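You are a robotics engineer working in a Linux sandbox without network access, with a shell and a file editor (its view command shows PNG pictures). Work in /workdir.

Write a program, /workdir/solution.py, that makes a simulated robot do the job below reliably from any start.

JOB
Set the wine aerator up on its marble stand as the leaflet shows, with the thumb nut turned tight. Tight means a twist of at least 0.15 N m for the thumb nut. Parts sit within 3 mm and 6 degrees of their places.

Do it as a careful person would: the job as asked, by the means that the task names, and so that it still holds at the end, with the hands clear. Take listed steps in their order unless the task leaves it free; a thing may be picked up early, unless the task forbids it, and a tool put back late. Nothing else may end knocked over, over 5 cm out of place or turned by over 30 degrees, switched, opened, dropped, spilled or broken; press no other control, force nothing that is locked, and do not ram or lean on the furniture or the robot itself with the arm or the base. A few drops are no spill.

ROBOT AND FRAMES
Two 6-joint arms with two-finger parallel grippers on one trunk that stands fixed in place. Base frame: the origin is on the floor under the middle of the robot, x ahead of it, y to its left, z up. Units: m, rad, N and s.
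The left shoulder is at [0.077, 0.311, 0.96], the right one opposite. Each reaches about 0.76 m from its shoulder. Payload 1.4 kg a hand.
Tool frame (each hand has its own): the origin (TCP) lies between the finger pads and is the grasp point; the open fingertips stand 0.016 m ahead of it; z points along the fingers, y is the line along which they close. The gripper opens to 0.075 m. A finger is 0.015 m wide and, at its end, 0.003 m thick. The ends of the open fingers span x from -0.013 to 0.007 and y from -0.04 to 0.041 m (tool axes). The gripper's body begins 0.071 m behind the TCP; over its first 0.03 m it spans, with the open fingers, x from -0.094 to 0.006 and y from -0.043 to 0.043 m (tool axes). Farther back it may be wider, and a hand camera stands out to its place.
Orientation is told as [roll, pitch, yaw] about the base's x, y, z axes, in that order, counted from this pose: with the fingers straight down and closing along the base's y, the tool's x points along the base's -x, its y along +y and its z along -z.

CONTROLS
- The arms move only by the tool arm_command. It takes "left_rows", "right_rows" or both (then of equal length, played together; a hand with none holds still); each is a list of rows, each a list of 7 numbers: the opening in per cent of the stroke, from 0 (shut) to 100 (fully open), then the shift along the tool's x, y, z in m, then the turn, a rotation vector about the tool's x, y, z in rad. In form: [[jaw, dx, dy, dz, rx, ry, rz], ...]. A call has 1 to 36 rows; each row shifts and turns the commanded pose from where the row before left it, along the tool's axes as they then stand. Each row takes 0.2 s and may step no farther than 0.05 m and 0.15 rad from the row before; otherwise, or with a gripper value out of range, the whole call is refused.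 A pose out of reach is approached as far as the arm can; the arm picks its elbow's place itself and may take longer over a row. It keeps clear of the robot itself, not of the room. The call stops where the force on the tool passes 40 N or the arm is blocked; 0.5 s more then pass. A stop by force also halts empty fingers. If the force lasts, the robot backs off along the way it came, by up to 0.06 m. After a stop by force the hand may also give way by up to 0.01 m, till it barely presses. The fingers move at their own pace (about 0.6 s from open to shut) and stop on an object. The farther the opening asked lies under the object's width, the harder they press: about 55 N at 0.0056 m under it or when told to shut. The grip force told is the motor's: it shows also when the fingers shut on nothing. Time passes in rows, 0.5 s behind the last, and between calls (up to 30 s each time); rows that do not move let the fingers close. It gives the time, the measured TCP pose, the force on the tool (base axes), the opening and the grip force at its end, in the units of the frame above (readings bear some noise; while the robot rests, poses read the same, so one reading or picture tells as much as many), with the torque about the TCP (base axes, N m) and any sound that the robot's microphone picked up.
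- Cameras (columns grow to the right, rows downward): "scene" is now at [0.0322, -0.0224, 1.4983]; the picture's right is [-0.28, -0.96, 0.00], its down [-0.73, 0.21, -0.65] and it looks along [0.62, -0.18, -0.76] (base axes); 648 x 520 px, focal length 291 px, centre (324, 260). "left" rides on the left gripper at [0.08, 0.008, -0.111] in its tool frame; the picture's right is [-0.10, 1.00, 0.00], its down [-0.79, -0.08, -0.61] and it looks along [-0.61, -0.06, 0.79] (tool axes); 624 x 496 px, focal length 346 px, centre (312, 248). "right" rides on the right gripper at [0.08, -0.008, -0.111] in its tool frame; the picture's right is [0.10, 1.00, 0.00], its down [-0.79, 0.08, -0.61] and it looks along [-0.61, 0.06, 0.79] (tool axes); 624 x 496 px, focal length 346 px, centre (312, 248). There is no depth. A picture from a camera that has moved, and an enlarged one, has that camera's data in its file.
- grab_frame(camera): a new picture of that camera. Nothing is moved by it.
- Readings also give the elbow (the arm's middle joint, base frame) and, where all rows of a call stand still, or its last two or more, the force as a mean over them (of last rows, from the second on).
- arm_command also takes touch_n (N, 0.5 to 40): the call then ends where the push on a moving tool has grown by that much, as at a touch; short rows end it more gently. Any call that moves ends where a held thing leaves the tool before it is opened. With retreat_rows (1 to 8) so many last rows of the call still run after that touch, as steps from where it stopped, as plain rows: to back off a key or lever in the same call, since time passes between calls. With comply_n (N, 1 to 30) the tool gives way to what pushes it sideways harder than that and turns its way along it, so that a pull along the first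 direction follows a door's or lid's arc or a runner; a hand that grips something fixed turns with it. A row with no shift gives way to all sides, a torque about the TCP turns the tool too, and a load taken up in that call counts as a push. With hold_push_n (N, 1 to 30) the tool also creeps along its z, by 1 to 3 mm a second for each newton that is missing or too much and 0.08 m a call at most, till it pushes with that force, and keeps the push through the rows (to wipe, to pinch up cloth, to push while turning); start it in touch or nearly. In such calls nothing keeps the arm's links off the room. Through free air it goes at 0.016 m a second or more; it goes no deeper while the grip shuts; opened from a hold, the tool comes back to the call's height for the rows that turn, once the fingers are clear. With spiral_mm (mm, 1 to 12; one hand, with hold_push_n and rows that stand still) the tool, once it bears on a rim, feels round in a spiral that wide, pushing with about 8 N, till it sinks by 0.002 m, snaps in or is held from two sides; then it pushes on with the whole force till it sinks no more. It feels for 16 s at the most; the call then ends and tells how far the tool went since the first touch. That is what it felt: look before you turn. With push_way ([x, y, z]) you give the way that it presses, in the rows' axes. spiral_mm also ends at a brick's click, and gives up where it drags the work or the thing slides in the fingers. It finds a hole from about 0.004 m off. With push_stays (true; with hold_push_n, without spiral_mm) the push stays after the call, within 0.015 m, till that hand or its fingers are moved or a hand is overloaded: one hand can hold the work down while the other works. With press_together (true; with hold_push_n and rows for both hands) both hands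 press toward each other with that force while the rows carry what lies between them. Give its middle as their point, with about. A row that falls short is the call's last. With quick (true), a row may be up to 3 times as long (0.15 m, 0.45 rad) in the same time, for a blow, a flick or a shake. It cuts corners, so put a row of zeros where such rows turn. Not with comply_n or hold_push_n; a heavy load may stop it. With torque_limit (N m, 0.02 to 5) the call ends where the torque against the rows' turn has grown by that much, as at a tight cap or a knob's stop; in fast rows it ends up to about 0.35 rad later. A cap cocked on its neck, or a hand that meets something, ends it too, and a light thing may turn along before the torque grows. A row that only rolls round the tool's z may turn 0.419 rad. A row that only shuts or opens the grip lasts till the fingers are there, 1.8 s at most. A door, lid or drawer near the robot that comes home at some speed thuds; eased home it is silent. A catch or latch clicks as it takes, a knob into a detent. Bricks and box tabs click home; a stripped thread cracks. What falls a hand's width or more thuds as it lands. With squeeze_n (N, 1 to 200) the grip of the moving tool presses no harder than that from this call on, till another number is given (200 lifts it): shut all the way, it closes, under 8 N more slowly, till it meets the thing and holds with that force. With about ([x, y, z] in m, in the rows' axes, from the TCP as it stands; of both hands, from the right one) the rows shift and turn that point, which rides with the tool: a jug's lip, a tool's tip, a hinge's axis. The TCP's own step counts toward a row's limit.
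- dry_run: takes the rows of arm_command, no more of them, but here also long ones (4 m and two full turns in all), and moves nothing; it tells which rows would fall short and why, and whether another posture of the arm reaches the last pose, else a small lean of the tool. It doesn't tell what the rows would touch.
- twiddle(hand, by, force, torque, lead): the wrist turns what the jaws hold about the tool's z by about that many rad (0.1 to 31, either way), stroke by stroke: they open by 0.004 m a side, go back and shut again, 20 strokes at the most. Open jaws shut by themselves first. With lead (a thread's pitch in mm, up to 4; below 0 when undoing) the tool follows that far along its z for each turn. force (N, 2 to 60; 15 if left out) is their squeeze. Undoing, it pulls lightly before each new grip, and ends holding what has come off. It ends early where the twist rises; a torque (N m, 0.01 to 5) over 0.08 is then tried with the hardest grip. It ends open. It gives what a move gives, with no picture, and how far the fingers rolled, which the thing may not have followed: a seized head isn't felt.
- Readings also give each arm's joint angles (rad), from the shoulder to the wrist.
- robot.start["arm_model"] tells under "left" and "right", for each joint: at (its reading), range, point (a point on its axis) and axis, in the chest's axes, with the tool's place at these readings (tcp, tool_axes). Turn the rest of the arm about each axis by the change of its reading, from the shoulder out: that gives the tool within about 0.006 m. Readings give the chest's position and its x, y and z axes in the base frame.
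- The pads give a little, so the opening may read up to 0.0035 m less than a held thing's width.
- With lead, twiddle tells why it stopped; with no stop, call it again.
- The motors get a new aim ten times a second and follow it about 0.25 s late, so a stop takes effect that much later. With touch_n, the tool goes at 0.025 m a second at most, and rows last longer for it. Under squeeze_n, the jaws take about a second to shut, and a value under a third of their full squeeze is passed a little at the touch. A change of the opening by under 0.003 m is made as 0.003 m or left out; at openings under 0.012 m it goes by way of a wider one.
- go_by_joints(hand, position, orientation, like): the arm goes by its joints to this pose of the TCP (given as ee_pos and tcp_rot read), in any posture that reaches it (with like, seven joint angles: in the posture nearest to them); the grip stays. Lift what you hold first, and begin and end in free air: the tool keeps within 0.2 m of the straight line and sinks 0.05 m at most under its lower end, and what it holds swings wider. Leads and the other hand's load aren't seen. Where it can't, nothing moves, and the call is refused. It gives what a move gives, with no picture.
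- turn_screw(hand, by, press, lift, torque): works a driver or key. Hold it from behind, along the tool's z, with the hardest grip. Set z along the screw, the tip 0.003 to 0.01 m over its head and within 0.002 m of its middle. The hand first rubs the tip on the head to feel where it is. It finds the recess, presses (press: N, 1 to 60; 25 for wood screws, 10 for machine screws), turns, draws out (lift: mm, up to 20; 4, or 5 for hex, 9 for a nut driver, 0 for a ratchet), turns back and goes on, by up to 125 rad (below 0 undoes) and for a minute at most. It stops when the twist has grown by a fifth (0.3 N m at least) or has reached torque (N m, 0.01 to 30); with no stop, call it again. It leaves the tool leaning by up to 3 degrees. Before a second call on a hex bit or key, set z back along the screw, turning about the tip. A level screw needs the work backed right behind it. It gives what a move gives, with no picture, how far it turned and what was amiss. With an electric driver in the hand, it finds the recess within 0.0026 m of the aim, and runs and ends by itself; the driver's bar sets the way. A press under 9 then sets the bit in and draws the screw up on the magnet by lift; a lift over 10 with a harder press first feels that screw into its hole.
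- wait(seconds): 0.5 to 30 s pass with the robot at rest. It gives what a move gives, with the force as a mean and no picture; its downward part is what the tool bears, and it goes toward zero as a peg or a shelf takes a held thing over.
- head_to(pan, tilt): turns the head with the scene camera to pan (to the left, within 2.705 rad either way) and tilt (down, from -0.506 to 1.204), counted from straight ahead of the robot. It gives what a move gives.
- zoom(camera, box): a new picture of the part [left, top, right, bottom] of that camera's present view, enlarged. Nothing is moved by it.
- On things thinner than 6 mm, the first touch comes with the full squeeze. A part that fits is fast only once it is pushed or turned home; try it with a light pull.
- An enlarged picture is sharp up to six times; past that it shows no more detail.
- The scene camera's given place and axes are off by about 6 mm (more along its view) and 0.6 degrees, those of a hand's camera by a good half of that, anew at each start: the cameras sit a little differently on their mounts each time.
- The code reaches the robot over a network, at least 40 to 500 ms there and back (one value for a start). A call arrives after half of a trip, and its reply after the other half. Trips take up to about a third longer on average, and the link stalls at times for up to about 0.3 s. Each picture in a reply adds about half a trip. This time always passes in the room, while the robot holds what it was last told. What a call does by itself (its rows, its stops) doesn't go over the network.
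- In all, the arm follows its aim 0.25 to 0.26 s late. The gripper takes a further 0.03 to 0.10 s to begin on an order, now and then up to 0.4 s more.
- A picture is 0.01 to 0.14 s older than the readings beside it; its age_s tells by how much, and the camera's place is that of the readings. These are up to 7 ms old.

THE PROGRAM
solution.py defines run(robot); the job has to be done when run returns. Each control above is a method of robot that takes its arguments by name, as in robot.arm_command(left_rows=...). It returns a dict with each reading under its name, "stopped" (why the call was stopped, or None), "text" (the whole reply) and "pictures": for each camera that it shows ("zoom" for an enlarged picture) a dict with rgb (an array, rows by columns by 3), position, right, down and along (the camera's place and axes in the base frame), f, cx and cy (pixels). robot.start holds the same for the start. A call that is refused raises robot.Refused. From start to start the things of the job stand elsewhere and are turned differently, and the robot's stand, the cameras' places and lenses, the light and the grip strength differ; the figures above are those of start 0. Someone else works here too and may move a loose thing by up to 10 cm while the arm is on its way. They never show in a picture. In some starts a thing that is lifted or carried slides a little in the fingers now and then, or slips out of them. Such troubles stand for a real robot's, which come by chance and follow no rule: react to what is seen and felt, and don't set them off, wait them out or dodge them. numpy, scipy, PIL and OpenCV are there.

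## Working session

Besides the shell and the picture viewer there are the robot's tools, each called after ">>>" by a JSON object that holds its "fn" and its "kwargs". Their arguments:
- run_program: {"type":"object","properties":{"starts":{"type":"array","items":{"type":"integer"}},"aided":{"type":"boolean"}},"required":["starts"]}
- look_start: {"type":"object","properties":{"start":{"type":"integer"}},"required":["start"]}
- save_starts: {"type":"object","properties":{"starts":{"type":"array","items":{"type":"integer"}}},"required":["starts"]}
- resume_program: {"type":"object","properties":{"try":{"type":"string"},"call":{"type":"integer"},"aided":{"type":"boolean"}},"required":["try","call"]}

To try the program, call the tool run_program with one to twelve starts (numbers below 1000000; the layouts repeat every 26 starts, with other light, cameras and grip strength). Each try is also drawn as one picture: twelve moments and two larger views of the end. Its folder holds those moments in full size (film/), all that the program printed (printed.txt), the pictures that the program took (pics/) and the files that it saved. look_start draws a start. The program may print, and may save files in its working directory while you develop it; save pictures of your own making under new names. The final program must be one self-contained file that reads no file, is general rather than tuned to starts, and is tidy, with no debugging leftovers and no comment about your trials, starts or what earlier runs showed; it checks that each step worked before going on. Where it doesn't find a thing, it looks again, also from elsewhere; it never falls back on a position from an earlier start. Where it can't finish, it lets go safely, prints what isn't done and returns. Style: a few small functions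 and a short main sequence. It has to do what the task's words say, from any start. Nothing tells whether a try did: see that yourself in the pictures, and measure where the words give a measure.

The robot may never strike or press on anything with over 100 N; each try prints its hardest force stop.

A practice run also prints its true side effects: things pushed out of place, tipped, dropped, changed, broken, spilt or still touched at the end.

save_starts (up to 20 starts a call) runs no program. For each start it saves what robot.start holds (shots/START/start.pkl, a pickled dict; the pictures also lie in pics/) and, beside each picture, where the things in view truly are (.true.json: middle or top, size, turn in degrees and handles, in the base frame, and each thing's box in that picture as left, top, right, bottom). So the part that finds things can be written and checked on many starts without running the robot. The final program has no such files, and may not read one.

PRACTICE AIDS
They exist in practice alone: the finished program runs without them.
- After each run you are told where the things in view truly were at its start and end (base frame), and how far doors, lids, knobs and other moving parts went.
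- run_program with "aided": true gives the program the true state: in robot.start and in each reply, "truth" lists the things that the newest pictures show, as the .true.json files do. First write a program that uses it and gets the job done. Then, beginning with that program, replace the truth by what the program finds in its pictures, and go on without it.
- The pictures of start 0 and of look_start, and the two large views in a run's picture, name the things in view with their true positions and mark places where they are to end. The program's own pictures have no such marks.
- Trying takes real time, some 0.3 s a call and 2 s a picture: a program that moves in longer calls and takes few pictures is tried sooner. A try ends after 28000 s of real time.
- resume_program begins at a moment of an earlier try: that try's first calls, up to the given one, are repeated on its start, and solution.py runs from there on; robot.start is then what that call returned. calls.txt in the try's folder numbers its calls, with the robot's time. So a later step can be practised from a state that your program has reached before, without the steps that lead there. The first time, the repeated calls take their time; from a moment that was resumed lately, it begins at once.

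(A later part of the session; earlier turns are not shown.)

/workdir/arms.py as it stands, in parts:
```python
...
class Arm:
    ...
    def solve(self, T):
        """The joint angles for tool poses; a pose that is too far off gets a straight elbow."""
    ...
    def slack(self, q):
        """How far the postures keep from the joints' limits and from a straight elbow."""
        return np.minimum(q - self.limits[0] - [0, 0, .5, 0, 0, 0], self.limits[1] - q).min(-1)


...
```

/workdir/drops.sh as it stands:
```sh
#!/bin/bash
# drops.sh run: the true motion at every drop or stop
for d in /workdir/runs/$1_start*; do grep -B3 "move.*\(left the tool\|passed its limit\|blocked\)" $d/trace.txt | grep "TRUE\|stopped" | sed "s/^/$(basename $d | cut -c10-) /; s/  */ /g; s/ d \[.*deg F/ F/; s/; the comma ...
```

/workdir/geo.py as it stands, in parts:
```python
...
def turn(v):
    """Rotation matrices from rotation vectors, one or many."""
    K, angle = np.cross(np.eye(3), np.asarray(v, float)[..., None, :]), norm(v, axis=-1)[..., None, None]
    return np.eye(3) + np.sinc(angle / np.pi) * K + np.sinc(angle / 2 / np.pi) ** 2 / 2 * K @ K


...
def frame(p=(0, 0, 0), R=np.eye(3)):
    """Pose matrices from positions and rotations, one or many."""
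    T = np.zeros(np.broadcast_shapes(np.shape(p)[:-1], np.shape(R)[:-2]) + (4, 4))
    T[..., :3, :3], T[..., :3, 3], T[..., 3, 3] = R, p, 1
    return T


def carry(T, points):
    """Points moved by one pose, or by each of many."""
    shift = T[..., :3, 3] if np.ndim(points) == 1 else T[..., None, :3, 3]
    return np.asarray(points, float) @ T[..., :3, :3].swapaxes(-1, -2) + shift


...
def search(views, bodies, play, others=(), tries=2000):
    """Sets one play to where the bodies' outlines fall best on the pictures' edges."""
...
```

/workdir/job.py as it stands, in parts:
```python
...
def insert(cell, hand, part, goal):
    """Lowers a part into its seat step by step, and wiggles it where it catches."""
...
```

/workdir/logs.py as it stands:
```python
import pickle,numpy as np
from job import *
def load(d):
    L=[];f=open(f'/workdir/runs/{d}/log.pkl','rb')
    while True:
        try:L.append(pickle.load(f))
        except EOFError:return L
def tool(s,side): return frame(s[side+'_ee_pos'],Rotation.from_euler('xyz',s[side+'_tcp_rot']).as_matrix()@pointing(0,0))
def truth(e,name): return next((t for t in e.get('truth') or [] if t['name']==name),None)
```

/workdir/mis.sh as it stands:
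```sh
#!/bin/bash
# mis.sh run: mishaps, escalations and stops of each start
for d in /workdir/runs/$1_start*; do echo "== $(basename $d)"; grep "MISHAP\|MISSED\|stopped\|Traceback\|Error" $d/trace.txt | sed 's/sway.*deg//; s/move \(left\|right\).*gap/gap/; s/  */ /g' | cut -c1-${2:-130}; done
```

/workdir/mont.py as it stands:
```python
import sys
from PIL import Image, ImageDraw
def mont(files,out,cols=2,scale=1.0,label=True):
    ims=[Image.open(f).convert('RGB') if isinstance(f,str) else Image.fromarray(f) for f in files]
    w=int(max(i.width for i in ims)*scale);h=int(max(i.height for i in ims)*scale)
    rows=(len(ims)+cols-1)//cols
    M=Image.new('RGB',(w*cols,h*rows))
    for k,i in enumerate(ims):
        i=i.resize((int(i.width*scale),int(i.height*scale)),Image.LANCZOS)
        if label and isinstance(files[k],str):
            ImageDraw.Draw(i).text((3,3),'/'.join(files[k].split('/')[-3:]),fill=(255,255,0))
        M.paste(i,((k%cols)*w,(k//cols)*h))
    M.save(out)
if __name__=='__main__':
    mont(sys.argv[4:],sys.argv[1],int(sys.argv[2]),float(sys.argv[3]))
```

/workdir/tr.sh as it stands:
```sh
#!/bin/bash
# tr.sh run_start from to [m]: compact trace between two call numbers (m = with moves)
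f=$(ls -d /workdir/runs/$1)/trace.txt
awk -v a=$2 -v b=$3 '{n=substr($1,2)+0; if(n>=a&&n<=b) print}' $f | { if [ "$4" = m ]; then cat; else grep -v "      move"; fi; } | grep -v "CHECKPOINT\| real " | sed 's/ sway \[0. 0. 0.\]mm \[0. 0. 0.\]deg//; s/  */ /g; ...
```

>>> {"fn": "run_program", "kwargs": {"starts": [37,11,31,38,29,63,52,54], "aided": true}}

```text
start 37: the program ran to its end; ended at 651 s after 385 calls; force stops 0; side effects: none; picture: runs/022_start37/film.png
truly, at the start (base frame, m): marble aerator stand middle [0.467, 0.035, 0.88], turned -45.0 degrees; drip cup middle [0.534, -0.081, 0.778], turned -122.0 degrees; ring arm middle [0.341, 0.164, 0.779], turned 118.0 degrees; wine aerator middle [0.343, -0.022, 0.819], turned -91.0 degrees; sediment sieve middle [0.491, -0.185, 0.781], turned 75.0 degrees; thumb nut middle [0.255, 0.121, 0.778], turned -45.0 degrees; black work board middle [0.435, 0.01, 0.796], turned -45.0 degrees; aerator leaflet middle [0.592, 0.154, 0.893], turned -45.0 degrees; record brush middle [0.382, 0.382, 0.771], turned -53.0 degrees; screw cap middle [0.693, 0.231, 1.127], turned 135.0 degrees; middle table drawer middle [0.504, 0.08, 0.639], slid to 0.0 (shut 0.0, open 0.33); coaster middle [0.283, 0.481, 0.763], turned -35.0 degrees
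truly, at the end (base frame, m): marble aerator stand middle [0.468, 0.034, 0.88], turned -45.0 degrees; drip cup middle [0.485, 0.016, 0.798], turned -122.0 degrees; ring arm middle [0.464, 0.038, 0.969], turned -46.0 degrees; wine aerator middle [0.486, 0.016, 0.957], turned -77.0 degrees; sediment sieve middle [0.486, 0.015, 1.005], turned 46.0 degrees; thumb nut middle [0.433, 0.07, 0.988], turned -101.0 degrees; coaster middle [0.283, 0.481, 0.763], turned -35.0 degrees; coaster middle [0.198, 0.566, 0.763], turned -45.0 degrees; bottle stopper middle [0.456, 0.576, 1.073], turned -35.0 degrees; record brush middle [0.382, 0.382, 0.771], turned -53.0 degrees; whisky bottle middle [0.456, 0.576, 0.943], turned -35.0 degrees; bottle stopper middle [0.544, 0.495, 1.009], turned -57.0 degrees; whisky bottle middle [0.544, 0.495, 0.911], turned -57.0 degrees; pickup head middle [0.451, 0.748, 0.915], turned to -4.1 degrees (shut -9.0, open 2.0); cue lever middle [0.489, 0.743, 0.898], turned to 50.0 degrees (shut 0.0, open 50.0)
truly, parts that move: middle table drawer slides from 0 (shut) to 330 (open) mm: 0 at the start, 0 to 0 on the way, 0 at the end; pickup head turns from -9 (shut) to 2 (open) degrees: -4.1 at the start, -4.1 to -4.1 on the way, -4.1 at the end; cue lever turns from 0 (shut) to 50 (open) degrees: 50 at the start, 50 to 50 on the way, 50 at the end; power and volume knob turns from 0 (shut) to 240 (open) degrees: -0 at the start, -0 to -0 on the way, -0 at the end; speed knob turns from 0 (shut) to 60 (open) degrees: 60 at the start, 60 to 60 on the way, 60 at the end

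start 11: the program ran to its end; ended at 620 s after 390 calls; force stops 0; side effects: none; picture: runs/022_start11/film.png
truly, at the start (base frame, m): marble aerator stand middle [0.467, 0.035, 0.88], turned -45.0 degrees; drip cup middle [0.534, -0.081, 0.778], turned -122.0 degrees; ring arm middle [0.341, 0.164, 0.779], turned 118.0 degrees; wine aerator middle [0.343, -0.022, 0.819], turned -91.0 degrees; sediment sieve middle [0.491, -0.184, 0.781], turned 75.0 degrees; thumb nut middle [0.255, 0.121, 0.778], turned -45.0 degrees; black work board middle [0.435, 0.01, 0.796], turned -45.0 degrees; aerator leaflet middle [0.592, 0.154, 0.893], turned -45.0 degrees; record brush middle [0.382, 0.382, 0.771], turned -53.0 degrees; screw cap middle [0.692, 0.231, 1.127], turned 135.0 degrees; middle table drawer middle [0.504, 0.08, 0.639], slid to 0.0 (shut 0.0, open 0.33); coaster middle [0.283, 0.481, 0.763], turned -35.0 degrees; bottle stopper middle [0.544, 0.495, 1.009], turned -57.0 degrees
truly, at the end (base frame, m): marble aerator stand middle [0.467, 0.035, 0.88], turned -45.0 degrees; drip cup middle [0.485, 0.017, 0.798], turned -121.0 degrees; ring arm middle [0.463, 0.038, 0.969], turned -46.0 degrees; wine aerator middle [0.484, 0.016, 0.957], turned -75.0 degrees; sediment sieve middle [0.485, 0.017, 1.005], turned 59.0 degrees; thumb nut middle [0.432, 0.07, 0.988], turned -96.0 degrees; coaster middle [0.283, 0.481, 0.763], turned -35.0 degrees; coaster middle [0.198, 0.566, 0.763], turned -45.0 degrees; record brush middle [0.382, 0.382, 0.771], turned -53.0 degrees; bottle stopper middle [0.456, 0.576, 1.073], turned -35.0 degrees; whisky bottle middle [0.456, 0.576, 0.943], turned -35.0 degrees; bottle stopper middle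 [0.544, 0.495, 1.009], turned -57.0 degrees; whisky bottle middle [0.544, 0.495, 0.911], turned -57.0 degrees; pickup head middle [0.451, 0.748, 0.915], turned to -4.1 degrees (shut -9.0, open 2.0)
truly, parts that move: middle table drawer slides from 0 (shut) to 330 (open) mm: 0 at the start, 0 to 0 on the way, 0 at the end; pickup head turns from -9 (shut) to 2 (open) degrees: -4.1 at the start, -4.1 to -4.1 on the way, -4.1 at the end; cue lever turns from 0 (shut) to 50 (open) degrees: 50 at the start, 50 to 50 on the way, 50 at the end

start 31: the program ran to its end; ended at 677 s after 369 calls; force stops 0; side effects: none; picture: runs/022_start31/film.png
truly, at the start (base frame, m): marble aerator stand middle [0.508, -0.005, 0.88], turned -90.0 degrees; drip cup middle [0.399, 0.074, 0.778], turned -112.0 degrees; ring arm middle [0.518, 0.17, 0.779], turned -90.0 degrees; wine aerator middle [0.395, -0.049, 0.819], turned 67.0 degrees; sediment sieve middle [0.53, -0.181, 0.781], turned -4.0 degrees; thumb nut middle [0.558, 0.261, 0.771], turned -92.0 degrees; black work board middle [0.468, 0.0, 0.796], turned -90.0 degrees; aerator leaflet middle [0.678, -0.01, 0.893], turned -90.0 degrees
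truly, at the end (base frame, m): marble aerator stand middle [0.51, -0.006, 0.88], turned -91.0 degrees; drip cup middle [0.51, -0.031, 0.798], turned -41.0 degrees; ring arm middle [0.511, -0.001, 0.969], turned -91.0 degrees; wine aerator middle [0.51, -0.031, 0.957], turned 51.0 degrees; sediment sieve middle [0.51, -0.031, 1.005], turned 9.0 degrees; thumb nut middle [0.511, 0.044, 0.988], turned -137.0 degrees
truly, parts that move: middle table drawer slides from 0 (shut) to 330 (open) mm: 0 at the start, 0 to 0 on the way, 0 at the end; left table drawer slides from 0 (shut) to 330 (open) mm: 0 at the start, 0 to 0 on the way, 0 at the end

start 38: the program ran to its end; ended at 685 s after 463 calls; force stops 0; side effects: none; picture: runs/022_start38/film.png
truly, at the start (base frame, m): marble aerator stand middle [0.508, -0.005, 0.88], turned -90.0 degrees; drip cup middle [0.388, 0.016, 0.778], turned -87.0 degrees; ring arm middle [0.518, 0.17, 0.779], turned -90.0 degrees; wine aerator middle [0.533, -0.233, 0.819], turned 173.0 degrees; sediment sieve middle [0.447, -0.216, 0.781], turned -96.0 degrees; thumb nut middle [0.408, 0.142, 0.778], turned -176.0 degrees
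truly, at the end (base frame, m): marble aerator stand middle [0.51, -0.006, 0.88], turned -91.0 degrees; drip cup middle [0.51, -0.031, 0.798], turned -29.0 degrees; ring arm middle [0.51, 0.0, 0.969], turned -91.0 degrees; wine aerator middle [0.51, -0.031, 0.957], turned -171.0 degrees; sediment sieve middle [0.51, -0.032, 1.005], turned 34.0 degrees; thumb nut middle [0.511, 0.044, 0.988], turned 170.0 degrees
truly, parts that move: middle table drawer slides from 0 (shut) to 330 (open) mm: 0 at the start, 0 to 0 on the way, 0 at the end; left table drawer slides from 0 (shut) to 330 (open) mm: 0 at the start, 0 to 0 on the way, 0 at the end; right table drawer slides from 0 (shut) to 330 (open) mm: 0 at the start, 0 to 0 on the way, 0 at the end
A step failed: the drip cup is not where it was
A step failed: stopped in row 5 (left hand): the held thing left the tool; the commanded pose is now the measured one
A step failed: stopped in row 5 (right hand): the held thing left the tool; the commanded pose is now the measured one
A step failed: the sieve is not where it was
A step failed: stopped in row 1 (right hand): the held thing left the tool; the commanded pose is now the measured one

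start 29: the program ran to its end; ended at 640 s after 418 calls; force stops 0; side effects: none; picture: runs/022_start29/film.png
truly, at the start (base frame, m): marble aerator stand middle [0.505, -0.073, 0.88], turned -90.0 degrees; drip cup middle [0.409, 0.016, 0.778], turned -96.0 degrees; ring arm middle [0.491, 0.11, 0.779], turned 96.0 degrees; wine aerator middle [0.498, -0.226, 0.819], turned 175.0 degrees; sediment sieve middle [0.387, -0.108, 0.781], turned -95.0 degrees; thumb nut middle [0.415, 0.137, 0.778], turned -90.0 degrees; black work board middle [0.465, -0.068, 0.796], turned -90.0 degrees; aerator leaflet middle [0.678, -0.01, 0.893], turned -90.0 degrees
truly, at the end (base frame, m): marble aerator stand middle [0.506, -0.071, 0.88], turned -91.0 degrees; drip cup middle [0.506, -0.097, 0.798], turned -108.0 degrees; ring arm middle [0.506, -0.066, 0.969], turned -91.0 degrees; wine aerator middle [0.506, -0.096, 0.957], turned -169.0 degrees; sediment sieve middle [0.506, -0.096, 1.005], turned -96.0 degrees; thumb nut middle [0.506, -0.021, 0.988], turned -133.0 degrees
truly, parts that move: middle table drawer slides from 0 (shut) to 330 (open) mm: 0 at the start, 0 to 0 on the way, 0 at the end; right table drawer slides from 0 (shut) to 330 (open) mm: 0 at the start, 0 to 0 on the way, 0 at the end

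start 63: the program ran to its end; ended at 637 s after 381 calls; force stops 0; side effects: none; picture: runs/022_start63/film.png
truly, at the start (base frame, m): marble aerator stand middle [0.467, 0.035, 0.88], turned -45.0 degrees; drip cup middle [0.534, -0.081, 0.778], turned -122.0 degrees; ring arm middle [0.341, 0.164, 0.779], turned 118.0 degrees; wine aerator middle [0.343, -0.022, 0.819], turned -91.0 degrees; sediment sieve middle [0.491, -0.184, 0.781], turned 75.0 degrees; thumb nut middle [0.255, 0.121, 0.778], turned -45.0 degrees; black work board middle [0.435, 0.01, 0.796], turned -45.0 degrees; aerator leaflet middle [0.592, 0.154, 0.893], turned -45.0 degrees; record brush middle [0.382, 0.382, 0.771], turned -53.0 degrees; middle table drawer middle [0.504, 0.08, 0.639], slid to 0.0 (shut 0.0, open 0.33)
truly, at the end (base frame, m): marble aerator stand middle [0.468, 0.033, 0.88], turned -45.0 degrees; drip cup middle [0.486, 0.014, 0.798], turned -137.0 degrees; ring arm middle [0.464, 0.036, 0.969], turned -46.0 degrees; wine aerator middle [0.486, 0.014, 0.957], turned -45.0 degrees; sediment sieve middle [0.487, 0.014, 1.005], turned 45.0 degrees; thumb nut middle [0.433, 0.068, 0.988], turned -103.0 degrees; coaster middle [0.283, 0.481, 0.763], turned -35.0 degrees; coaster middle [0.198, 0.566, 0.763], turned -45.0 degrees; bottle stopper middle [0.456, 0.576, 1.073], turned -35.0 degrees; record brush middle [0.382, 0.382, 0.771], turned -53.0 degrees; whisky bottle middle [0.456, 0.576, 0.943], turned -35.0 degrees; bottle stopper middle [0.544, 0.495, 1.009], turned -57.0 degrees; whisky bottle middle [0.544, 0.495, 0.911], turned -57.0 degrees; pickup head middle [0.451, 0.748, 0.915], turned to -4.1 degrees (shut -9.0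, open 2.0)
truly, parts that move: middle table drawer slides from 0 (shut) to 330 (open) mm: 0 at the start, 0 to 0 on the way, 0 at the end; pickup head turns from -9 (shut) to 2 (open) degrees: -4.1 at the start, -4.1 to -4.1 on the way, -4.1 at the end; speed knob turns from 0 (shut) to 60 (open) degrees: 60 at the start, 60 to 60 on the way, 60 at the end; power and volume knob turns from 0 (shut) to 240 (open) degrees: -0 at the start, -0 to -0 on the way, -0 at the end

start 52: the program ran to its end; ended at 572 s after 378 calls; force stops 0; side effects: none; picture: runs/022_start52/film.png
truly, at the start (base frame, m): marble aerator stand middle [0.508, -0.005, 0.88], turned -90.0 degrees; drip cup middle [0.413, 0.125, 0.778], turned -90.0 degrees; ring arm middle [0.518, 0.17, 0.779], turned -90.0 degrees; wine aerator middle [0.417, -0.202, 0.819], turned 158.0 degrees; sediment sieve middle [0.519, -0.187, 0.781], turned 6.0 degrees; thumb nut middle [0.372, -0.006, 0.778], turned 147.0 degrees
truly, at the end (base frame, m): marble aerator stand middle [0.509, -0.006, 0.88], turned -91.0 degrees; drip cup middle [0.51, -0.031, 0.798], turned -75.0 degrees; ring arm middle [0.51, -0.001, 0.969], turned -91.0 degrees; wine aerator middle [0.509, -0.03, 0.957], turned 159.0 degrees; sediment sieve middle [0.509, -0.031, 1.005], turned -12.0 degrees; thumb nut middle [0.51, 0.044, 0.988], turned 167.0 degrees
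truly, parts that move: middle table drawer slides from 0 (shut) to 330 (open) mm: 0 at the start, 0 to 0 on the way, 0 at the end; left table drawer slides from 0 (shut) to 330 (open) mm: 0 at the start, 0 to 0 on the way, 0 at the end; right table drawer slides from 0 (shut) to 330 (open) mm: 0 at the start, 0 to 0 on the way, 0 at the end

start 54: the program ran to its end; ended at 659 s after 401 calls; force stops 0; side effects: none; picture: runs/022_start54/film.png
truly, at the start (base frame, m): marble aerator stand middle [0.469, -0.033, 0.88], turned -45.0 degrees; drip cup middle [0.362, 0.088, 0.778], turned 89.0 degrees; ring arm middle [0.336, 0.193, 0.779], turned 46.0 degrees; wine aerator middle [0.378, -0.085, 0.819], turned 66.0 degrees; sediment sieve middle [0.609, -0.225, 0.781], turned -87.0 degrees; thumb nut middle [0.257, 0.052, 0.778], turned -45.0 degrees; black work board middle [0.437, -0.058, 0.796], turned -45.0 degrees; record brush middle [0.382, 0.311, 0.771], turned -53.0 degrees; aerator leaflet middle [0.592, 0.083, 0.893], turned -45.0 degrees; coaster middle [0.283, 0.41, 0.763], turned -35.0 degrees
truly, at the end (base frame, m): marble aerator stand middle [0.47, -0.035, 0.88], turned -45.0 degrees; drip cup middle [0.488, -0.052, 0.798], turned 60.0 degrees; ring arm middle [0.467, -0.031, 0.969], turned -45.0 degrees; wine aerator middle [0.488, -0.053, 0.957], turned 22.0 degrees; sediment sieve middle [0.489, -0.053, 1.005], turned -71.0 degrees; thumb nut middle [0.435, 0.0, 0.988], turned -101.0 degrees; coaster middle [0.198, 0.495, 0.763], turned -45.0 degrees; coaster middle [0.283, 0.41, 0.763], turned -35.0 degrees; bottle stopper middle [0.456, 0.506, 1.073], turned -35.0 degrees; power and volume knob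 middle [0.395, 0.588, 0.892], turned to -0.0 degrees (shut 0.0, open 240.0); whisky bottle middle [0.456, 0.506, 0.943], turned -35.0 degrees; record brush middle [0.382, 0.311, 0.771], turned -53.0 degrees; bottle stopper middle [0.544, 0.424, 1.009], turned -57.0 degrees; pickup head middle [0.451, 0.677, 0.915], turned to -4.1 degrees (shut -9.0, open 2.0); whisky bottle middle [0.544, 0.424, 0.911], turned -57.0 degrees; record player middle [0.346, 0.74, 0.858], turned -45.0 degrees
truly, parts that move: pickup head turns from -9 (shut) to 2 (open) degrees: -4.1 at the start, -4.1 to -4.1 on the way, -4.1 at the end; turntable platter turns from 0 (shut) to 360 (open) degrees: -0 at the start, -0 to -0 on the way, -0 at the end; power and volume knob turns from 0 (shut) to 240 (open) degrees: -0 at the start, -0 to -0 on the way, -0 at the end; speed knob turns from 0 (shut) to 60 (open) degrees: 60 at the start, 60 to 60 on the way, 60 at the end
A step failed: the drip cup is not where it was
A step failed: stopped in row 16 (left hand): the arm was blocked; the commanded pose is now the measured one
```

```bash
cd /workdir && ./mis.sh 022 110; ./drops.sh 022; grep -n "MISHAP" runs/022_start54/trace.txt | cut -c1-60; grep -h "COVERED" runs/022_start*/trace.txt | cut -c1-120 | head -20
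```

```text
== 022_start11
[30 50s] fit right x2.7 stand0.59 cup0.30 MISSED
[306 505s] gap 0.0266 stopped in row 18 (left hand): the torque grew by the amount asked; the commanded pose i
[314 516s] gap 0.0265 stopped in row 3 (left hand): the torque grew by the amount asked; the commanded pose is
== 022_start29
[341 536s] gap 0.0264 stopped in row 3 (right hand): the torque grew by the amount asked; the commanded pose i
[349 544s] gap 0.0267 stopped in row 2 (right hand): the torque grew by the amount asked; the commanded pose i
== 022_start31
[292 550s] gap 0.0265 stopped in row 16 (left hand): the torque grew by the amount asked; the commanded pose i
[300 562s] gap 0.0267 stopped in row 3 (left hand): the torque grew by the amount asked; the commanded pose is
== 022_start37
[29 48s] fit right x3.0 stand0.63 cup0.43 MISSED
[305 532s] gap 0.0266 stopped in row 16 (left hand): the torque grew by the amount asked; the commanded pose i
[313 544s] gap 0.0266 stopped in row 3 (left hand): the torque grew by the amount asked; the commanded pose is
== 022_start38
[17 25s] fit right x1.5 cup0.31 MISSED
[18 25s] fit right x1.0 cup0.32 MISSED
[19 25s] MISHAP the drip cup is not where it was
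[25 35s] fit scene x6.0 cup0.08 MISSED
[26 35s] fit scene x5.3 cup0.12 MISSED
[51 68s] fit left x3.0 stand0.46 cup0.82 MISSED
[54 71s] fit left x2.9 stand0.45 cup0.85 MISSED
[117 152s] gap 0.0002 stopped in row 5 (left hand): the held thing left the tool; the commanded pose is now th
[117 152s] MISHAP stopped in row 5 (left hand): the held thing left the tool; the commanded pose is now the me
[141 185s] gap 0 stopped in row 5 (right hand): the held thing left the tool; the commanded pose is now the me
[141 185s] MISHAP stopped in row 5 (right hand): the held thing left the tool; the commanded pose is now the m
[360 547s] gap 0.0264 stopped in row 16 (left hand): the torque grew by the amount asked; the commanded pose i
[368 557s] gap 0.0265 stopped in row 3 (left hand): the torque grew by the amount asked; the commanded pose is
[419 628s] fit right x2.5 sieve0.28 MISSED
[420 628s] fit right x1.1 sieve0.47 MISSED
[421 628s] MISHAP the sieve is not where it was
[422 634s] gap 0.0007 stopped in row 1 (right hand): the held thing left the tool; the commanded pose is now t
[422 634s] MISHAP stopped in row 1 (right hand): the held thing left the tool; the commanded pose is now the m
== 022_start52
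[17 24s] fit right x1.5 cup0.24 MISSED
[20 24s] fit right x3.0 cup0.48 MISSED
[299 464s] gap 0.0266 stopped in row 18 (left hand): the torque grew by the amount asked; the commanded pose i
[307 474s] gap 0.0266 stopped in row 2 (left hand): the torque grew by the amount asked; the commanded pose is
== 022_start54
[38 76s] fit right x1.6 cup0.21 MISSED
[39 76s] fit right x1.0 cup0.13 MISSED
[40 76s] MISHAP the drip cup is not where it was
[46 88s] fit scene x6.0 cup0.09 MISSED
[47 88s] fit scene x6.0 cup0.10 MISSED
[114 183s] gap 0.0485 stopped in row 16 (left hand): the arm was blocked; the commanded pose is now the measur
[114 183s] MISHAP stopped in row 16 (left hand): the arm was blocked; the commanded pose is now the measured o
[320 543s] gap 0.0264 stopped in row 18 (left hand): the torque grew by the amount asked; the commanded pose i
[328 554s] gap 0.0264 stopped in row 3 (left hand): the torque grew by the amount asked; the commanded pose is
== 022_start63
[302 518s] gap 0.0267 stopped in row 19 (left hand): the torque grew by the amount asked; the commanded pose i
[310 530s] gap 0.0265 stopped in row 3 (left hand): the torque grew by the amount asked; the commanded pose is
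38 [117 152s] TRUE thumb nut [0.407, 0.143, 0.805] -> [0.419, 0.146, 0.778] yaw 178 tilt 0
38 [117 152s] move left 12 F [-0.2 0.5 -0.2] T [-0.01 0.02 -0.01] gap 0.0002 stopped in row 5 (left hand): the held thing left the tool
38 [141 185s] TRUE thumb nut [0.417, 0.144, 0.802] -> [0.429, 0.142, 0.778] yaw 179 tilt 0
38 [141 185s] move right 10 F [-2.1 -3.1 -1. ] T [ 0. -0.04 -0.02] gap 0 stopped in row 5 (right hand): the held thing left the tool
38 [422 634s] move right 7 F [0.2 0.6 2.9] T [ 0. 0.08 -0.05] gap 0.0007 stopped in row 1 (right hand): the held thing left the tool
54 [114 183s] move left 18 F [-4.5 -0.2 -1.5] T [0.01 0.01 0.05] gap 0.0485 stopped in row 16 (left hand): the arm was blocked
62:[40 76s] MISHAP the drip cup is not where it was
178:[114 183s] MISHAP stopped in row 16 (left hand): the arm
[17 34s]     fit right x1.5  COVERED0.79 sway [-2.  -5.7 -1.4]mm [ 0.1  0.3 -0.1]deg 
[19 36s]     fit right x3.0  COVERED0.79 sway [ 0.6 -1.7 -0.1]mm [-0.1  0.1 -0.2]deg 
[21 37s]     fit right x2.9  COVERED0.82 sway [ 0.2 -0.8 -0.5]mm [-0.   0.  -0.1]deg 
[17 31s]     fit right x1.5  COVERED0.86 sway [ 0.2 -1.3 -3.7]mm [ 0.8 -1.3 -0. ]deg 
[19 33s]     fit right x3.0  COVERED0.80 sway [ 1.4 -2.4  0.7]mm [-0.1 -0.  -0.3]deg 
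[21 35s]     fit right x3.0  COVERED0.83 sway [ 0.8 -0.4  0.3]mm [ 0.  -0.  -0.1]deg 
```

```bash
cd /workdir && ./tr.sh 022_start54 92 120 m | grep -v "fit scene" | cut -c1-190; grep "^\[114 " runs/022_start54/trace.txt | cut -c1-300; echo; ./tr.sh 022_start38 104 142 m | grep -v "fit scene"| cut -c1-150 | grep "plan\|gripped\|TRUE\|fit\|stopped"; echo; ./tr.sh 022_start38 410 424 m | cut -c1-150
```

```text
[92] move left 2 d [-0.8 2.5 15.9]mm [0.1 -0.8 0.2]deg F [-0.7 0.2 2.8] T [-0.04 0.06 0.] gap 0.048 
[93] fit left x3.0 arm0.93 sway [0.1 -0.3 -0.1]mm [-0. 0. -0.]deg 
[94] move left 3 d [-0.2 1.1 29.5]mm [-0.3 -0.1 0.2]deg F [-0.5 0. 2.5] T [0. 0.01 0.06] gap 0.048 
[95] fit left x2.8 arm0.92 sway [0. -0. 0.]mm [0. 0. -0.]deg 
[96] move left 3 d [2.1 0. 12.1]mm [-0.1 -0. 0.2]deg F [-0.1 -0.3 1.7] T [0.01 0.07 0.06] gap 0.048 
[97] move left 1 d [-0.9 0.6 -0.6]mm [0. 0.1 -0.2]deg F [0.1 -2. 0.6] T [-0.03 0.05 0.04] gap 0.048 
[98] move left 1 d [0. 0. 0.]mm [0. 0. 0.]deg F [-2.2 0.2 0.2] T [0.05 -0.11 0.02] gap 0.0254 
[98] gripped 0.0254
[99] TRUE ring arm [0.336, 0.193, 0.779] -> [0.335, 0.194, 0.823] yaw 45 tilt 1
[99] move left 4 d [-19.9 1.2 -41.5]mm [-0. 0. -0.]deg F [0.1 0. -4.3] T [-0.03 0. -0.02] gap 0.0254 
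[100] fit left x2.5 arm0.87 sway [-0.3 0.3 -0.2]mm [0.1 0.1 0.]deg 
[100] way -0.002657 [0. 0.0255] 61
[101] TRUE ring arm [0.335, 0.194, 0.823] -> [0.465, -0.029, 1.022] yaw -44 tilt 1
[101] move left 15 d [-174.9 -91.8 -127.2]mm [43.2 -5.1 78.7]deg F [4.5 -3.4 2.9] T [0.09 0.07 0.09] gap 0.0254 
[102] fit left x1.6 stand0.91 arm0.88 sway [0.9 0.2 -2.2]mm [0.2 0.2 -0.]deg 
[102] left [0.9 -1.1 -54.2]mm [-0.9 -0.1 -0.7]deg
[103] TRUE ring arm [0.465, -0.029, 1.022] -> [0.465, -0.029, 1.0] yaw -45 tilt 1
[103] move left 4 d [6.7 -0.6 18.1]mm [0.8 -0.8 0.4]deg F [8.1 -6.8 3.4] T [0.09 0.06 0.02] gap 0.0254 
[104] fit left x2.3 stand0.93 arm0.88 sway [-0.3 -0.2 -0.6]mm [0.1 0.1 -0.]deg 
[104] left [1. -0.8 -32.4]mm [-0.4 -0.6 -0.]deg
[105] TRUE ring arm [0.465, -0.029, 1.0] -> [0.466, -0.03, 0.991] yaw -45 tilt 0
[105] move left 2 d [2.9 -0.2 9.]mm [-0.1 -0.7 0.]deg F [7.8 -5.8 2.2] T [0.02 0.03 0.02] gap 0.0254 
[106] fit left x2.5 stand0.89 arm0.85 sway [0. -0.1 0.1]mm [-0. -0. -0.]deg 
[106] left [-0.2 -0.3 -22.5]mm [-0.1 -0.2 0.2]deg
[107] TRUE ring arm [0.466, -0.03, 0.991] -> [0.466, -0.03, 0.982] yaw -45 tilt 0
[107] move left 3 d [3.8 -0.7 8.7]mm [-0.2 -0.1 -0.1]deg F [6.9 -4.9 1.5] T [0.11 0.08 0.] gap 0.0254 
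[108] fit left x2.6 stand0.79 arm0.86 sway [0.4 0.6 0.1]mm [0. -0. 0.]deg 
[108] left [0.3 -0.6 -14.]mm [-0. -0.1 0.2]deg
[109] TRUE ring arm [0.466, -0.03, 0.982] -> [0.466, -0.03, 0.969] yaw -45 tilt 0
[109] move left 4 d [5.2 -0.8 13.]mm [-0.2 -0.1 -0.2]deg F [6. -5.8 3.4] T [0.1 0.02 0.01] gap 0.0254 
[110] fit left x3.0 stand0.64 arm0.91 sway [-0.2 0.1 0.2]mm [-0. 0. 0.]deg 
[110] left [0.7 -1. -0.9]mm [-0.1 -0.3 0.2]deg
[111] move left 1 d [0. 0. 0.]mm [0. 0. 0.]deg F [-0.1 0.1 -0.1] T [0. 0. 0.01] gap 0.0485 
[112] move left 5 d [0.7 0.6 -55.]mm [0. 0. -0.]deg F [-1.1 -0.8 -2.7] T [-0.02 -0.04 0.03] gap 0.0485 
[113] fit left x2.8 stand0.88 arm0.91 sway [-0.3 -0.7 0.2]mm [-0.1 -0. -0.1]deg 
[113] seat ring arm [-0.6 1. 1.1]mm [1.6 1.6 0.]deg
[113] way -0.0001077 [0.0412 0.048] 1
[114] move left 18 d [365.6 359.9 -54.5]mm [-13.1 29.2 -65.4]deg F [-4.5 -0.2 -1.5] T [0.01 0.01 0.05] gap 0.0485 stopped in row 16 (left hand): the arm was blocked; the 
[114] MISHAP stopped in row 16 (left hand): the arm was blocked; the commanded pose is now the measured one
[114] way -0.00025 [0.0298 0.048] 1
[115] move left 4 d [102.9 55.5 8.2]mm [-0. 7.5 -18.2]deg F [3.2 2.1 2.5] T [-0.02 -0.03 0.06] gap 0.0485 
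[118] seat ring arm [0.1 0.2 0.1]mm [1.5 1.5 0.]deg
[119] seat thumb nut [-177. 52.2 -209.9]mm [0.7 0.9 0.]deg
[114 183s]       move left 18 d [365.6 359.9 -54.5]mm [-13.1  29.2 -65.4]deg F [-4.5 -0.2 -1.5] T [0.01 0.01 0.05] gap 0.0485 stopped in row 16 (left hand): the arm was blocked; the commanded pose is now the measured one
[114 183s] MISHAP stopped in row 16 (left hand): the arm was blocked; the commanded pose is now the measured one
[114 183s]     way -0.00025 [0.0298 0.048 ] 1

[105] plan thumb nut left 0.8895 (5,7) False
[107] fit left x1.7 nut0.93 sway [-1. 1.8 -0.2]mm [-0.1 0.1 0.1]deg 
[109] fit left x3.0 nut0.90 sway [0. 0.7 -0.6]mm [0.1 -0.2 -0.]deg 
[111] fit left x3.0 nut0.90 sway [-0.3 -0.5 0.]mm [0. -0. -0.]deg 
[114] gripped 0.0269
[115] TRUE thumb nut [0.408, 0.142, 0.778] -> [0.407, 0.143, 0.805] yaw -176 tilt 0
[116] fit left x3.0 nut0.91 sway [-0.5 -0.3 -0.3]mm [-0.1 0.1 0.]deg 
[117] TRUE thumb nut [0.407, 0.143, 0.805] -> [0.419, 0.146, 0.778] yaw 178 tilt 0
[117] move left 12 d [-238.9 -31.2 -100.]mm [-1. 1.4 -0.8]deg F [-0.2 0.5 -0.2] T [-0.01 0.02 -0.01] gap 0.0002 stopped in row 5 (left hand): the held
[117] MISHAP stopped in row 5 (left hand): the held thing left the tool; the commanded pose is now the measured one
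[130] plan thumb nut right 0.8457 (9,9) False
[132] fit right x1.6 nut0.90 sway [1.4 -2.1 -2.9]mm [-0.3 0.3 0.1]deg 
[134] fit right x3.0 nut0.91 sway [0.2 -0.2 0.2]mm [-0. -0. -0.1]deg 
[136] fit right x3.0 nut0.92 sway [-1.4 1. -0.]mm [-0. 0. 0.1]deg 
[138] gripped 0.0272
[139] TRUE thumb nut [0.419, 0.146, 0.778] -> [0.417, 0.144, 0.802] yaw 178 tilt 1
[140] fit right x3.0 nut0.90 sway [-0.7 -0.2 -1.]mm [-0.1 0.1 0.1]deg 
[141] TRUE thumb nut [0.417, 0.144, 0.802] -> [0.429, 0.142, 0.778] yaw 179 tilt 0
[141] move right 10 d [-162.5 -145.3 -146.8]mm [12.2 0.2 9.3]deg F [-2.1 -3.1 -1.] T [0. -0.04 -0.02] gap 0 stopped in row 5 (right hand): the held th
[141] MISHAP stopped in row 5 (right hand): the held thing left the tool; the commanded pose is now the measured one

[410] fit right x1.5 sieve0.83 sway [0.1 -1.1 0.8]mm [0.1 -0.4 -0.2]deg 
[411] move right 2 d [0.9 -1.8 15.9]mm [-1. 0.8 -1.1]deg F [-6.6 -0.3 1.4] T [0.05 0.01 0.01] gap 0.075 
[412] fit right x3.0 sieve0.78 sway [0.1 -0.3 0.1]mm [-0. -0. -0.1]deg 
[413] move right 3 d [-0.1 -0.5 28.1]mm [0.5 0.1 -0.1]deg F [-4.1 -1.2 2.1] T [-0.01 0.07 0.04] gap 0.075 
[414] fit right x3.0 sieve0.77 sway [-0.1 0.3 -0.3]mm [-0. 0.1 0.]deg 
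[415] move right 2 d [-0.5 0. 10.8]mm [0.1 -0.1 0.4]deg F [-4.1 -0.5 1.8] T [-0.01 0.04 0.04] gap 0.075 
[416] move right 1 d [1.9 -0.5 0.1]mm [-0. -0.3 0.2]deg F [2.6 -0.3 -0.4] T [-0.05 0.01 0.02] gap 0.075 
[417] move right 1 d [0. 0. 0.]mm [0. 0. 0.]deg F [2.6 -0.8 -0.2] T [-0.02 0.11 0.04] gap 0.0515 
[417] gripped 0.0515
[418] TRUE sediment sieve [0.448, -0.217, 0.781] -> [0.447, -0.217, 0.802] yaw -96 tilt 1
[418] move right 3 d [-22. -1.1 -20.3]mm [-0. 0. -0.]deg F [-0.8 0.4 -4.2] T [0. -0.12 0.02] gap 0.0525 
[419] TRUE sediment sieve [0.447, -0.217, 0.802] -> [0.447, -0.22, 0.786] yaw -36 tilt 15
[419] fit right x2.5 sieve0.28 sway [-0.1 0.7 -0.5]mm [0. 0. 0.1]deg MISSED
[420] TRUE sediment sieve [0.447, -0.22, 0.786] -> [0.442, -0.22, 0.781] yaw 19 tilt 0
[420] fit right x1.1 sieve0.47 sway [-0.4 1.3 -0.5]mm [0.1 0.1 0.4]deg MISSED
[421] study sieve 0.2884 p[427.7 -235.3 799.2] yaw-74.7 tilt42.0
[421] MISHAP the sieve is not where it was
[421] way 0 [0.0295 0.1138] 61
[422] move right 7 d [-59.1 -55. -66.4]mm [32.7 1.6 32.4]deg F [0.2 0.6 2.9] T [0. 0.08 -0.05] gap 0.0007 stopped in row 1 (right hand): the held thin
[422] MISHAP stopped in row 1 (right hand): the held thing left the tool; the commanded pose is now the measured one
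[423] move right 1 d [0. 0. 0.]mm [0. 0. 0.]deg F [-1.1 -0.3 2.2] T [-0.01 0.03 -0.01] gap 0.0156 
[424] move right 4 d [0.2 -0.5 -40.]mm [-0. 0.1 -0.]deg F [6.6 0.2 -2.9] T [-0.02 -0.06 -0.08] gap 0.0156 
```

```bash
cd /workdir && python mont.py tmp/m.png 3 0.75 runs/022_start52/ov/0017.jpg runs/022_start52/ov/0020.jpg runs/022_start11/ov/0030.jpg runs/022_start38/ov/0051.jpg runs/022_start38/ov/0419.jpg runs/022_start37/ov/0021.jpg; ./tr.sh 022_start52 13 24 | cut -c1-140
```

```text
[13] found ring arm 0.9039 p[517.2 213. 770.2] yaw-90.3 tilt0.2
[13] found aerator 0.8836 p[414.3 -204.2 769.5] yaw-90.1 tilt0.0
[13] found holder 0.9173 p[420.3 -137.1 770.] yaw-90.5 tilt0.0
[13] found drip cup 0.9516 p[411.1 123.4 770.7] yaw-90.3 tilt0.3
[13] found sieve 0.9126 p[516.5 -189.7 769.6] yaw-90.5 tilt0.1
[13] found thumb nut 0.8231 p[369.9 -7. 769.6] yaw-90.5 tilt2.0
[13] vs truth: stand [-2. -2. 1.] cup[0 1 1] arm[1 0 1] nut[0 1 0] aerator[-1 0 0] sieve[-1 -1 0]
[13] plan drip cup right 1.074 (9,2) False
[13] way 0.04963 [0.1968 0.0949] 1
[15] fit right x1.0 stand0.89 sway [-5.3 -11. 1.2]mm [-0.4 0.6 1.]deg 
[15] fit right x1.0 stand0.90 sway [-4.3 -4.8 -0.9]mm [-0.5 0.5 1.1]deg 
[15] way 0.001163 [0.0958 0.042] 1
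[16] TRUE drip cup [0.413, 0.125, 0.778] -> [0.433, 0.148, 0.778] yaw -90 tilt 0
[17] TRUE drip cup [0.433, 0.148, 0.778] -> [0.452, 0.169, 0.778] yaw -90 tilt 0
[17] fit right x1.5 cup0.24 sway [3. -2.8 -3.9]mm [-0.5 0. -0.]deg MISSED
[18] TRUE drip cup [0.452, 0.169, 0.778] -> [0.456, 0.174, 0.778] yaw -90 tilt 0
[18] fit right x1.0 cup0.51 sway [3. -2.7 -4.]mm [-0.5 -0. -0.1]deg 
[19] study drip cup 0.5508 p[445.4 163.8 775.8] yaw-93.1 tilt1.5
[20] fit right x3.0 cup0.48 sway [0.2 0. -0.]mm [-0. -0. -0.1]deg MISSED
[21] fit right x2.2 cup0.73 sway [0.2 0.1 -0.]mm [-0. -0. -0.]deg 
[21] plan drip cup left 1.098 (5,3) False
[21] way 0.003162 [0.0446 0.1977] 61
[22] way 0.08319 [0.1978 0.1132] 1
[24] fit left x1.0 stand0.90 sway [-2.9 7.5 -5.3]mm [1.2 2.9 0.7]deg 
[24] fit left x1.0 stand0.90 sway [0.2 7.3 -6.]mm [1.2 3.1 0.7]deg 
[24] way 0.009947 [0.1053 0.0399] 1
```

View /workdir/tmp/m.png

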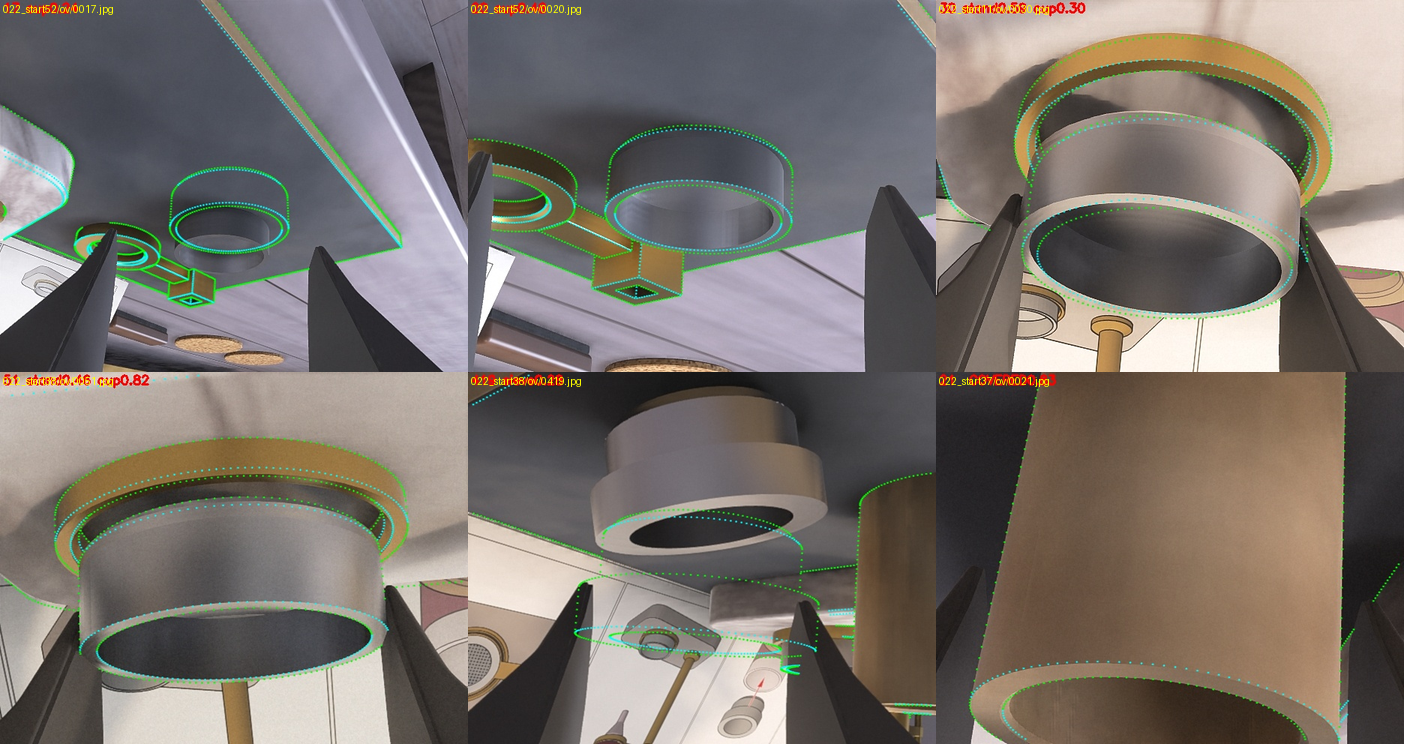

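```bash
cd /workdir && cat > tmp/b54.py <<'EOF'
import sys; sys.path.insert(0,'/workdir')
from logs import *
np.set_printoptions(precision=3,suppress=True,linewidth=170)
L=load('022_start54'); arm=Arm(pickle.load(open('/workdir/shots/0/start.pkl','rb')),'left')
a,b=L[113],L[114]
print(b['text'][:700])
T=tool(a['state'],'left')
for k,r in enumerate(b['args']['left_rows']):
    T=T@frame(r[1:4],turn(r[4:])); q=arm.solve(T)
    print(k+1,T[:3,3],q,'cam',carry(T,[.087,0,-.12]),'slack',arm.slack(q).round(2))
print(tool(b['state'],'left')[:3,3],b['left_joint angles'],b['time_s']-a['state']['time_s'])
print(arm.points)
print(L[115]['left_joint angles'],L[115]['left_ee_pos'])
EOF
python tmp/b54.py; grep -l "blocked" runs/0*_start*/trace.txt
```

```text
time_s: 183.4
left_ee_pos: [0.3069, 0.3856, 1.0339]
left_tcp_rot: [0.03, -0.108, 0.059]
left_force: [-4.5, -0.2, -1.5]
left_torque: [0.01, 0.01, 0.05]
left_finger_gap: 0.0485
left_gripper_force: 0.1
left_joint angles: [-0.291, 0.04, 0.0, 1.557, 1.433, 1.576, -0.23]
left_elbow: [0.0888, 0.3091, 1.224]
right_ee_pos: [0.2105, -0.4154, 1.0225]
right_tcp_rot: [-0.024, 0.032, -0.375]
right_force: [0.0, -0.1, 0.7]
right_torque: [0.01, -0.03, 0.0]
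right_finger_gap: 0.0749
right_gripper_force: 0.0
right_joint angles: [-0.581, -0.117, 0.0, 1.773, 1.511, 1.6, -0.206]
right_elbow: [0.0509, -0.294, 1.222]
left joints allow a turn about the tool's z of: [1.92, -2.443]
the left forearm leant on something, 
1 [0.428 0.047 1.037] [ 0.607  0.501  0.98   1.228  1.548 -0.143] cam [0.331 0.133 1.109] slack 0.31
2 [0.433 0.076 1.037] [ 0.547  0.47   1.019  1.241  1.55  -0.149] cam [0.333 0.155 1.113] slack 0.29
3 [0.436 0.105 1.038] [ 0.486  0.439  1.059  1.254  1.552 -0.155] cam [0.333 0.178 1.116] slack 0.28
4 [0.436 0.135 1.038] [ 0.424  0.406  1.1    1.267  1.554 -0.161] cam [0.331 0.2   1.119] slack 0.27
5 [0.434 0.164 1.039] [ 0.361  0.373  1.142  1.281  1.556 -0.168] cam [0.327 0.222 1.122] slack 0.25
6 [0.43  0.193 1.039] [ 0.295  0.339  1.185  1.295  1.558 -0.174] cam [0.321 0.244 1.125] slack 0.24
7 [0.423 0.222 1.039] [ 0.229  0.305  1.229  1.309  1.56  -0.181] cam [0.313 0.265 1.128] slack 0.23
8 [0.414 0.249 1.038] [ 0.161  0.269  1.274  1.323  1.562 -0.188] cam [0.303 0.285 1.13 ] slack 0.21
9 [0.402 0.276 1.038] [ 0.091  0.233  1.32   1.338  1.564 -0.195] cam [0.291 0.304 1.133] slack 0.2
10 [0.387 0.302 1.037] [ 0.019  0.195  1.368  1.353  1.566 -0.202] cam [0.278 0.322 1.135] slack 0.18
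11 [0.371 0.326 1.036] [-0.055  0.157  1.417  1.369  1.569 -0.21 ] cam [0.263 0.338 1.137] slack 0.17
12 [0.352 0.348 1.035] [-0.131  0.117  1.467  1.385  1.571 -0.218] cam [0.246 0.353 1.138] slack 0.15
13 [0.33  0.368 1.033] [-0.21   0.076  1.52   1.402  1.574 -0.226] cam [0.227 0.366 1.14 ] slack 0.13
14 [0.307 0.386 1.031] [-0.292  0.033  1.574  1.419  1.576 -0.234] cam [0.207 0.376 1.141] slack 0.12
15 [0.281 0.4   1.029] [-0.376 -0.011  1.63   1.437  1.579 -0.243] cam [0.186 0.384 1.142] slack 0.1
16 [0.254 0.412 1.026] [-0.464 -0.057  1.689  1.455  1.582 -0.251] cam [0.164 0.389 1.142] slack 0.08
17 [0.226 0.419 1.023] [-0.555 -0.104  1.749  1.474  1.585 -0.261] cam [0.142 0.391 1.142] slack 0.06
18 [0.197 0.423 1.02 ] [-0.65  -0.154  1.813  1.494  1.588 -0.27 ] cam [0.119 0.39  1.141] slack 0.04
[0.307 0.386 1.034] [-0.291, 0.04, 0.0, 1.557, 1.433, 1.576, -0.23] 4.599999999999994
[[0.06  0.3   0.919]
 [0.077 0.311 0.96 ]
 [0.092 0.321 1.223]
 [0.304 0.458 1.242]
 [0.337 0.479 1.168]
 [0.304 0.458 1.133]]
[-0.642, -0.159, 0.0, 1.817, 1.491, 1.587, -0.257] [0.1987, 0.4207, 1.0194]
runs/020_start11/trace.txt
runs/022_start54/trace.txt
```

```bash
cd /workdir && cat > tmp/b54.py <<'EOF'
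import sys; sys.path.insert(0,'/workdir')
from logs import *
import glob,os,collections,re
L=load('022_start54'); print(L[114]['text'][690:1200]); print(L[115]['text'][690:1100])
C=collections.defaultdict(list)
for d in sorted(glob.glob('runs/01[89]_start*')+glob.glob('runs/02*_start*')):
    for e in load(os.path.basename(d)):
        for l in (e.get('text') or '').splitlines():
            if not re.match(r'(time_s|left_|right_|chest|head |(left|right) joints allow|truth)',l): C[re.sub(r'[-\d.]+','#',l)[:150]].append((d[5:],e['n']))
for k,v in sorted(C.items(),key=lambda x:-len(x[1]))[:25]: print(len(v),k,v[:4] if len(v)<30 else '')
EOF
python tmp/b54.py; grep -B2 -A1 "blocked" runs/020_start11/trace.txt | cut -c1-200
```

```text
omething, up to 23 N
chest position: [0.0, 0.0, 0.96]
chest axes: [[1.0, 0.0, 0.0], [0.0, 1.0, 0.0], [0.0, 0.0, 1.0]]
head pan, tilt: [0.002, 0.951]
stops so far: 1
stopped in row 16 (left hand): the arm was blocked; the commanded pose is now the measured one
 0.0, 0.96]
chest axes: [[1.0, 0.0, 0.0], [0.0, 1.0, 0.0], [0.0, 0.0, 1.0]]
head pan, tilt: [0.002, 0.951]
stops so far: 1
4700 # times; it has an f, cx and cy of its own 
479 stops so far: #, the hardest at # N 
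404 stops so far: # 
216 hardest press of base, trunk or arm so far: # N 
96 taken 
50 stopped in row # (left hand): the torque grew by the amount asked; the commanded pose is now the measured one 
12 stopped in row # (right hand): the torque grew by the amount asked; the commanded pose is now the measured one [('018_start3', 287), ('018_start3', 295), ('018_start8', 258), ('018_start8', 265)]
8 stopped in row # (right hand): the held thing left the tool; the commanded pose is now the measured one [('018_start5', 26), ('020_start28', 303), ('020_start28', 352), ('020_start30', 339)]
4 the left forearm leant on something, up to # N [('020_start11', 91), ('020_start11', 92), ('020_start11', 93), ('022_start54', 114)]
4 stopped in row # (left hand): the held thing left the tool; the commanded pose is now the measured one [('020_start36', 26), ('020_start38', 93), ('020_start38', 160), ('022_start38', 117)]
2 stopped in row # (right hand): the force on the tool passed its limit at # N (the readings are from after the stop); the commanded pose is now the mea [('020_start31', 27), ('020_start38', 53)]
1 left hand out of reach, approached as far as the arm can: row # (row #: joint # at its end (# is at the shoulder); short by # m and # rad) [('018_start12', 103)]
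1 stopped in row # (left hand): the arm was blocked (forearm on something outside); the commanded pose is now the measured one [('020_start11', 92)]
1 heard: thud [('020_start28', 352)]
1 stopped in row # (left hand): the arm was blocked; the commanded pose is now the measured one [('022_start54', 114)]
[91 134s]       move left 3 d [ 1.   0.7 28.7]mm [-0.1  0.2  0.4]deg F [-9.1  4.4 14.2] T [-0.31 -0.56  0.02] gap 0.0481 
[92 135s]   TRUE marble aerator stand [0.471, 0.035, 0.883] -> [0.468, 0.036, 0.88] yaw -46 tilt 0
[92 135s]       move left 3 d [15.1 22.8  5.9]mm [-5.1  3.3  1.5]deg F [-4.3  2.4  4.8] T [-0.11 -0.29  0.06] gap 0.0481 stopped in row 3 (left hand): the arm was blocked (forearm on something outside
[92 135s] MISHAP stopped in row 3 (left hand): the arm was blocked (forearm on something outside); the commanded pose is now the measured one
[93 136s]       move left 4 d [ -1.    0.4 -39.8]mm [ 0. -0.  0.]deg F [ 2.3 -1.1 -2.9] T [-0.07 -0.02 -0.02] gap 0.0481 
```

```bash
cd /workdir && ls runs/022_start54/pics | head -8; ls runs/022_start54/film; grep -h "" runs/022_start54/printed.txt | head; python - <<'EOF'
import sys; sys.path.insert(0,'/workdir')
from logs import *
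import glob,os,re
for d in sorted(glob.glob('runs/01[89]_start*')+glob.glob('runs/02*_start*')):
    for e in load(os.path.basename(d)):
        m=re.search('hardest press.*',e.get('text') or '')
        if m: print(d,e['n'],m.group(0)); break
EOF
python mont.py tmp/m.png 2 1.1 shots/2/pics/000_scene.png runs/022_start54/pics/$(ls runs/022_start54/pics | grep scene.png | sed -n 2p)
```

```text
000_left.json
000_left.png
000_right.json
000_right.png
000_scene.json
000_scene.png
005_scene.json
005_scene.png
00_0s.png
01_24s.png
02_48s.png
03_88s.png
04_120s.png
05_150s.png
06_189s.png
07_238s.png
08_301s.png
09_425s.png
10_534s.png
11_659s.png
A step failed: the drip cup is not where it was
A step failed: stopped in row 16 (left hand): the arm was blocked; the commanded pose is now the measured one
runs/020_start11 92 hardest press of base, trunk or arm so far: 39 N
```

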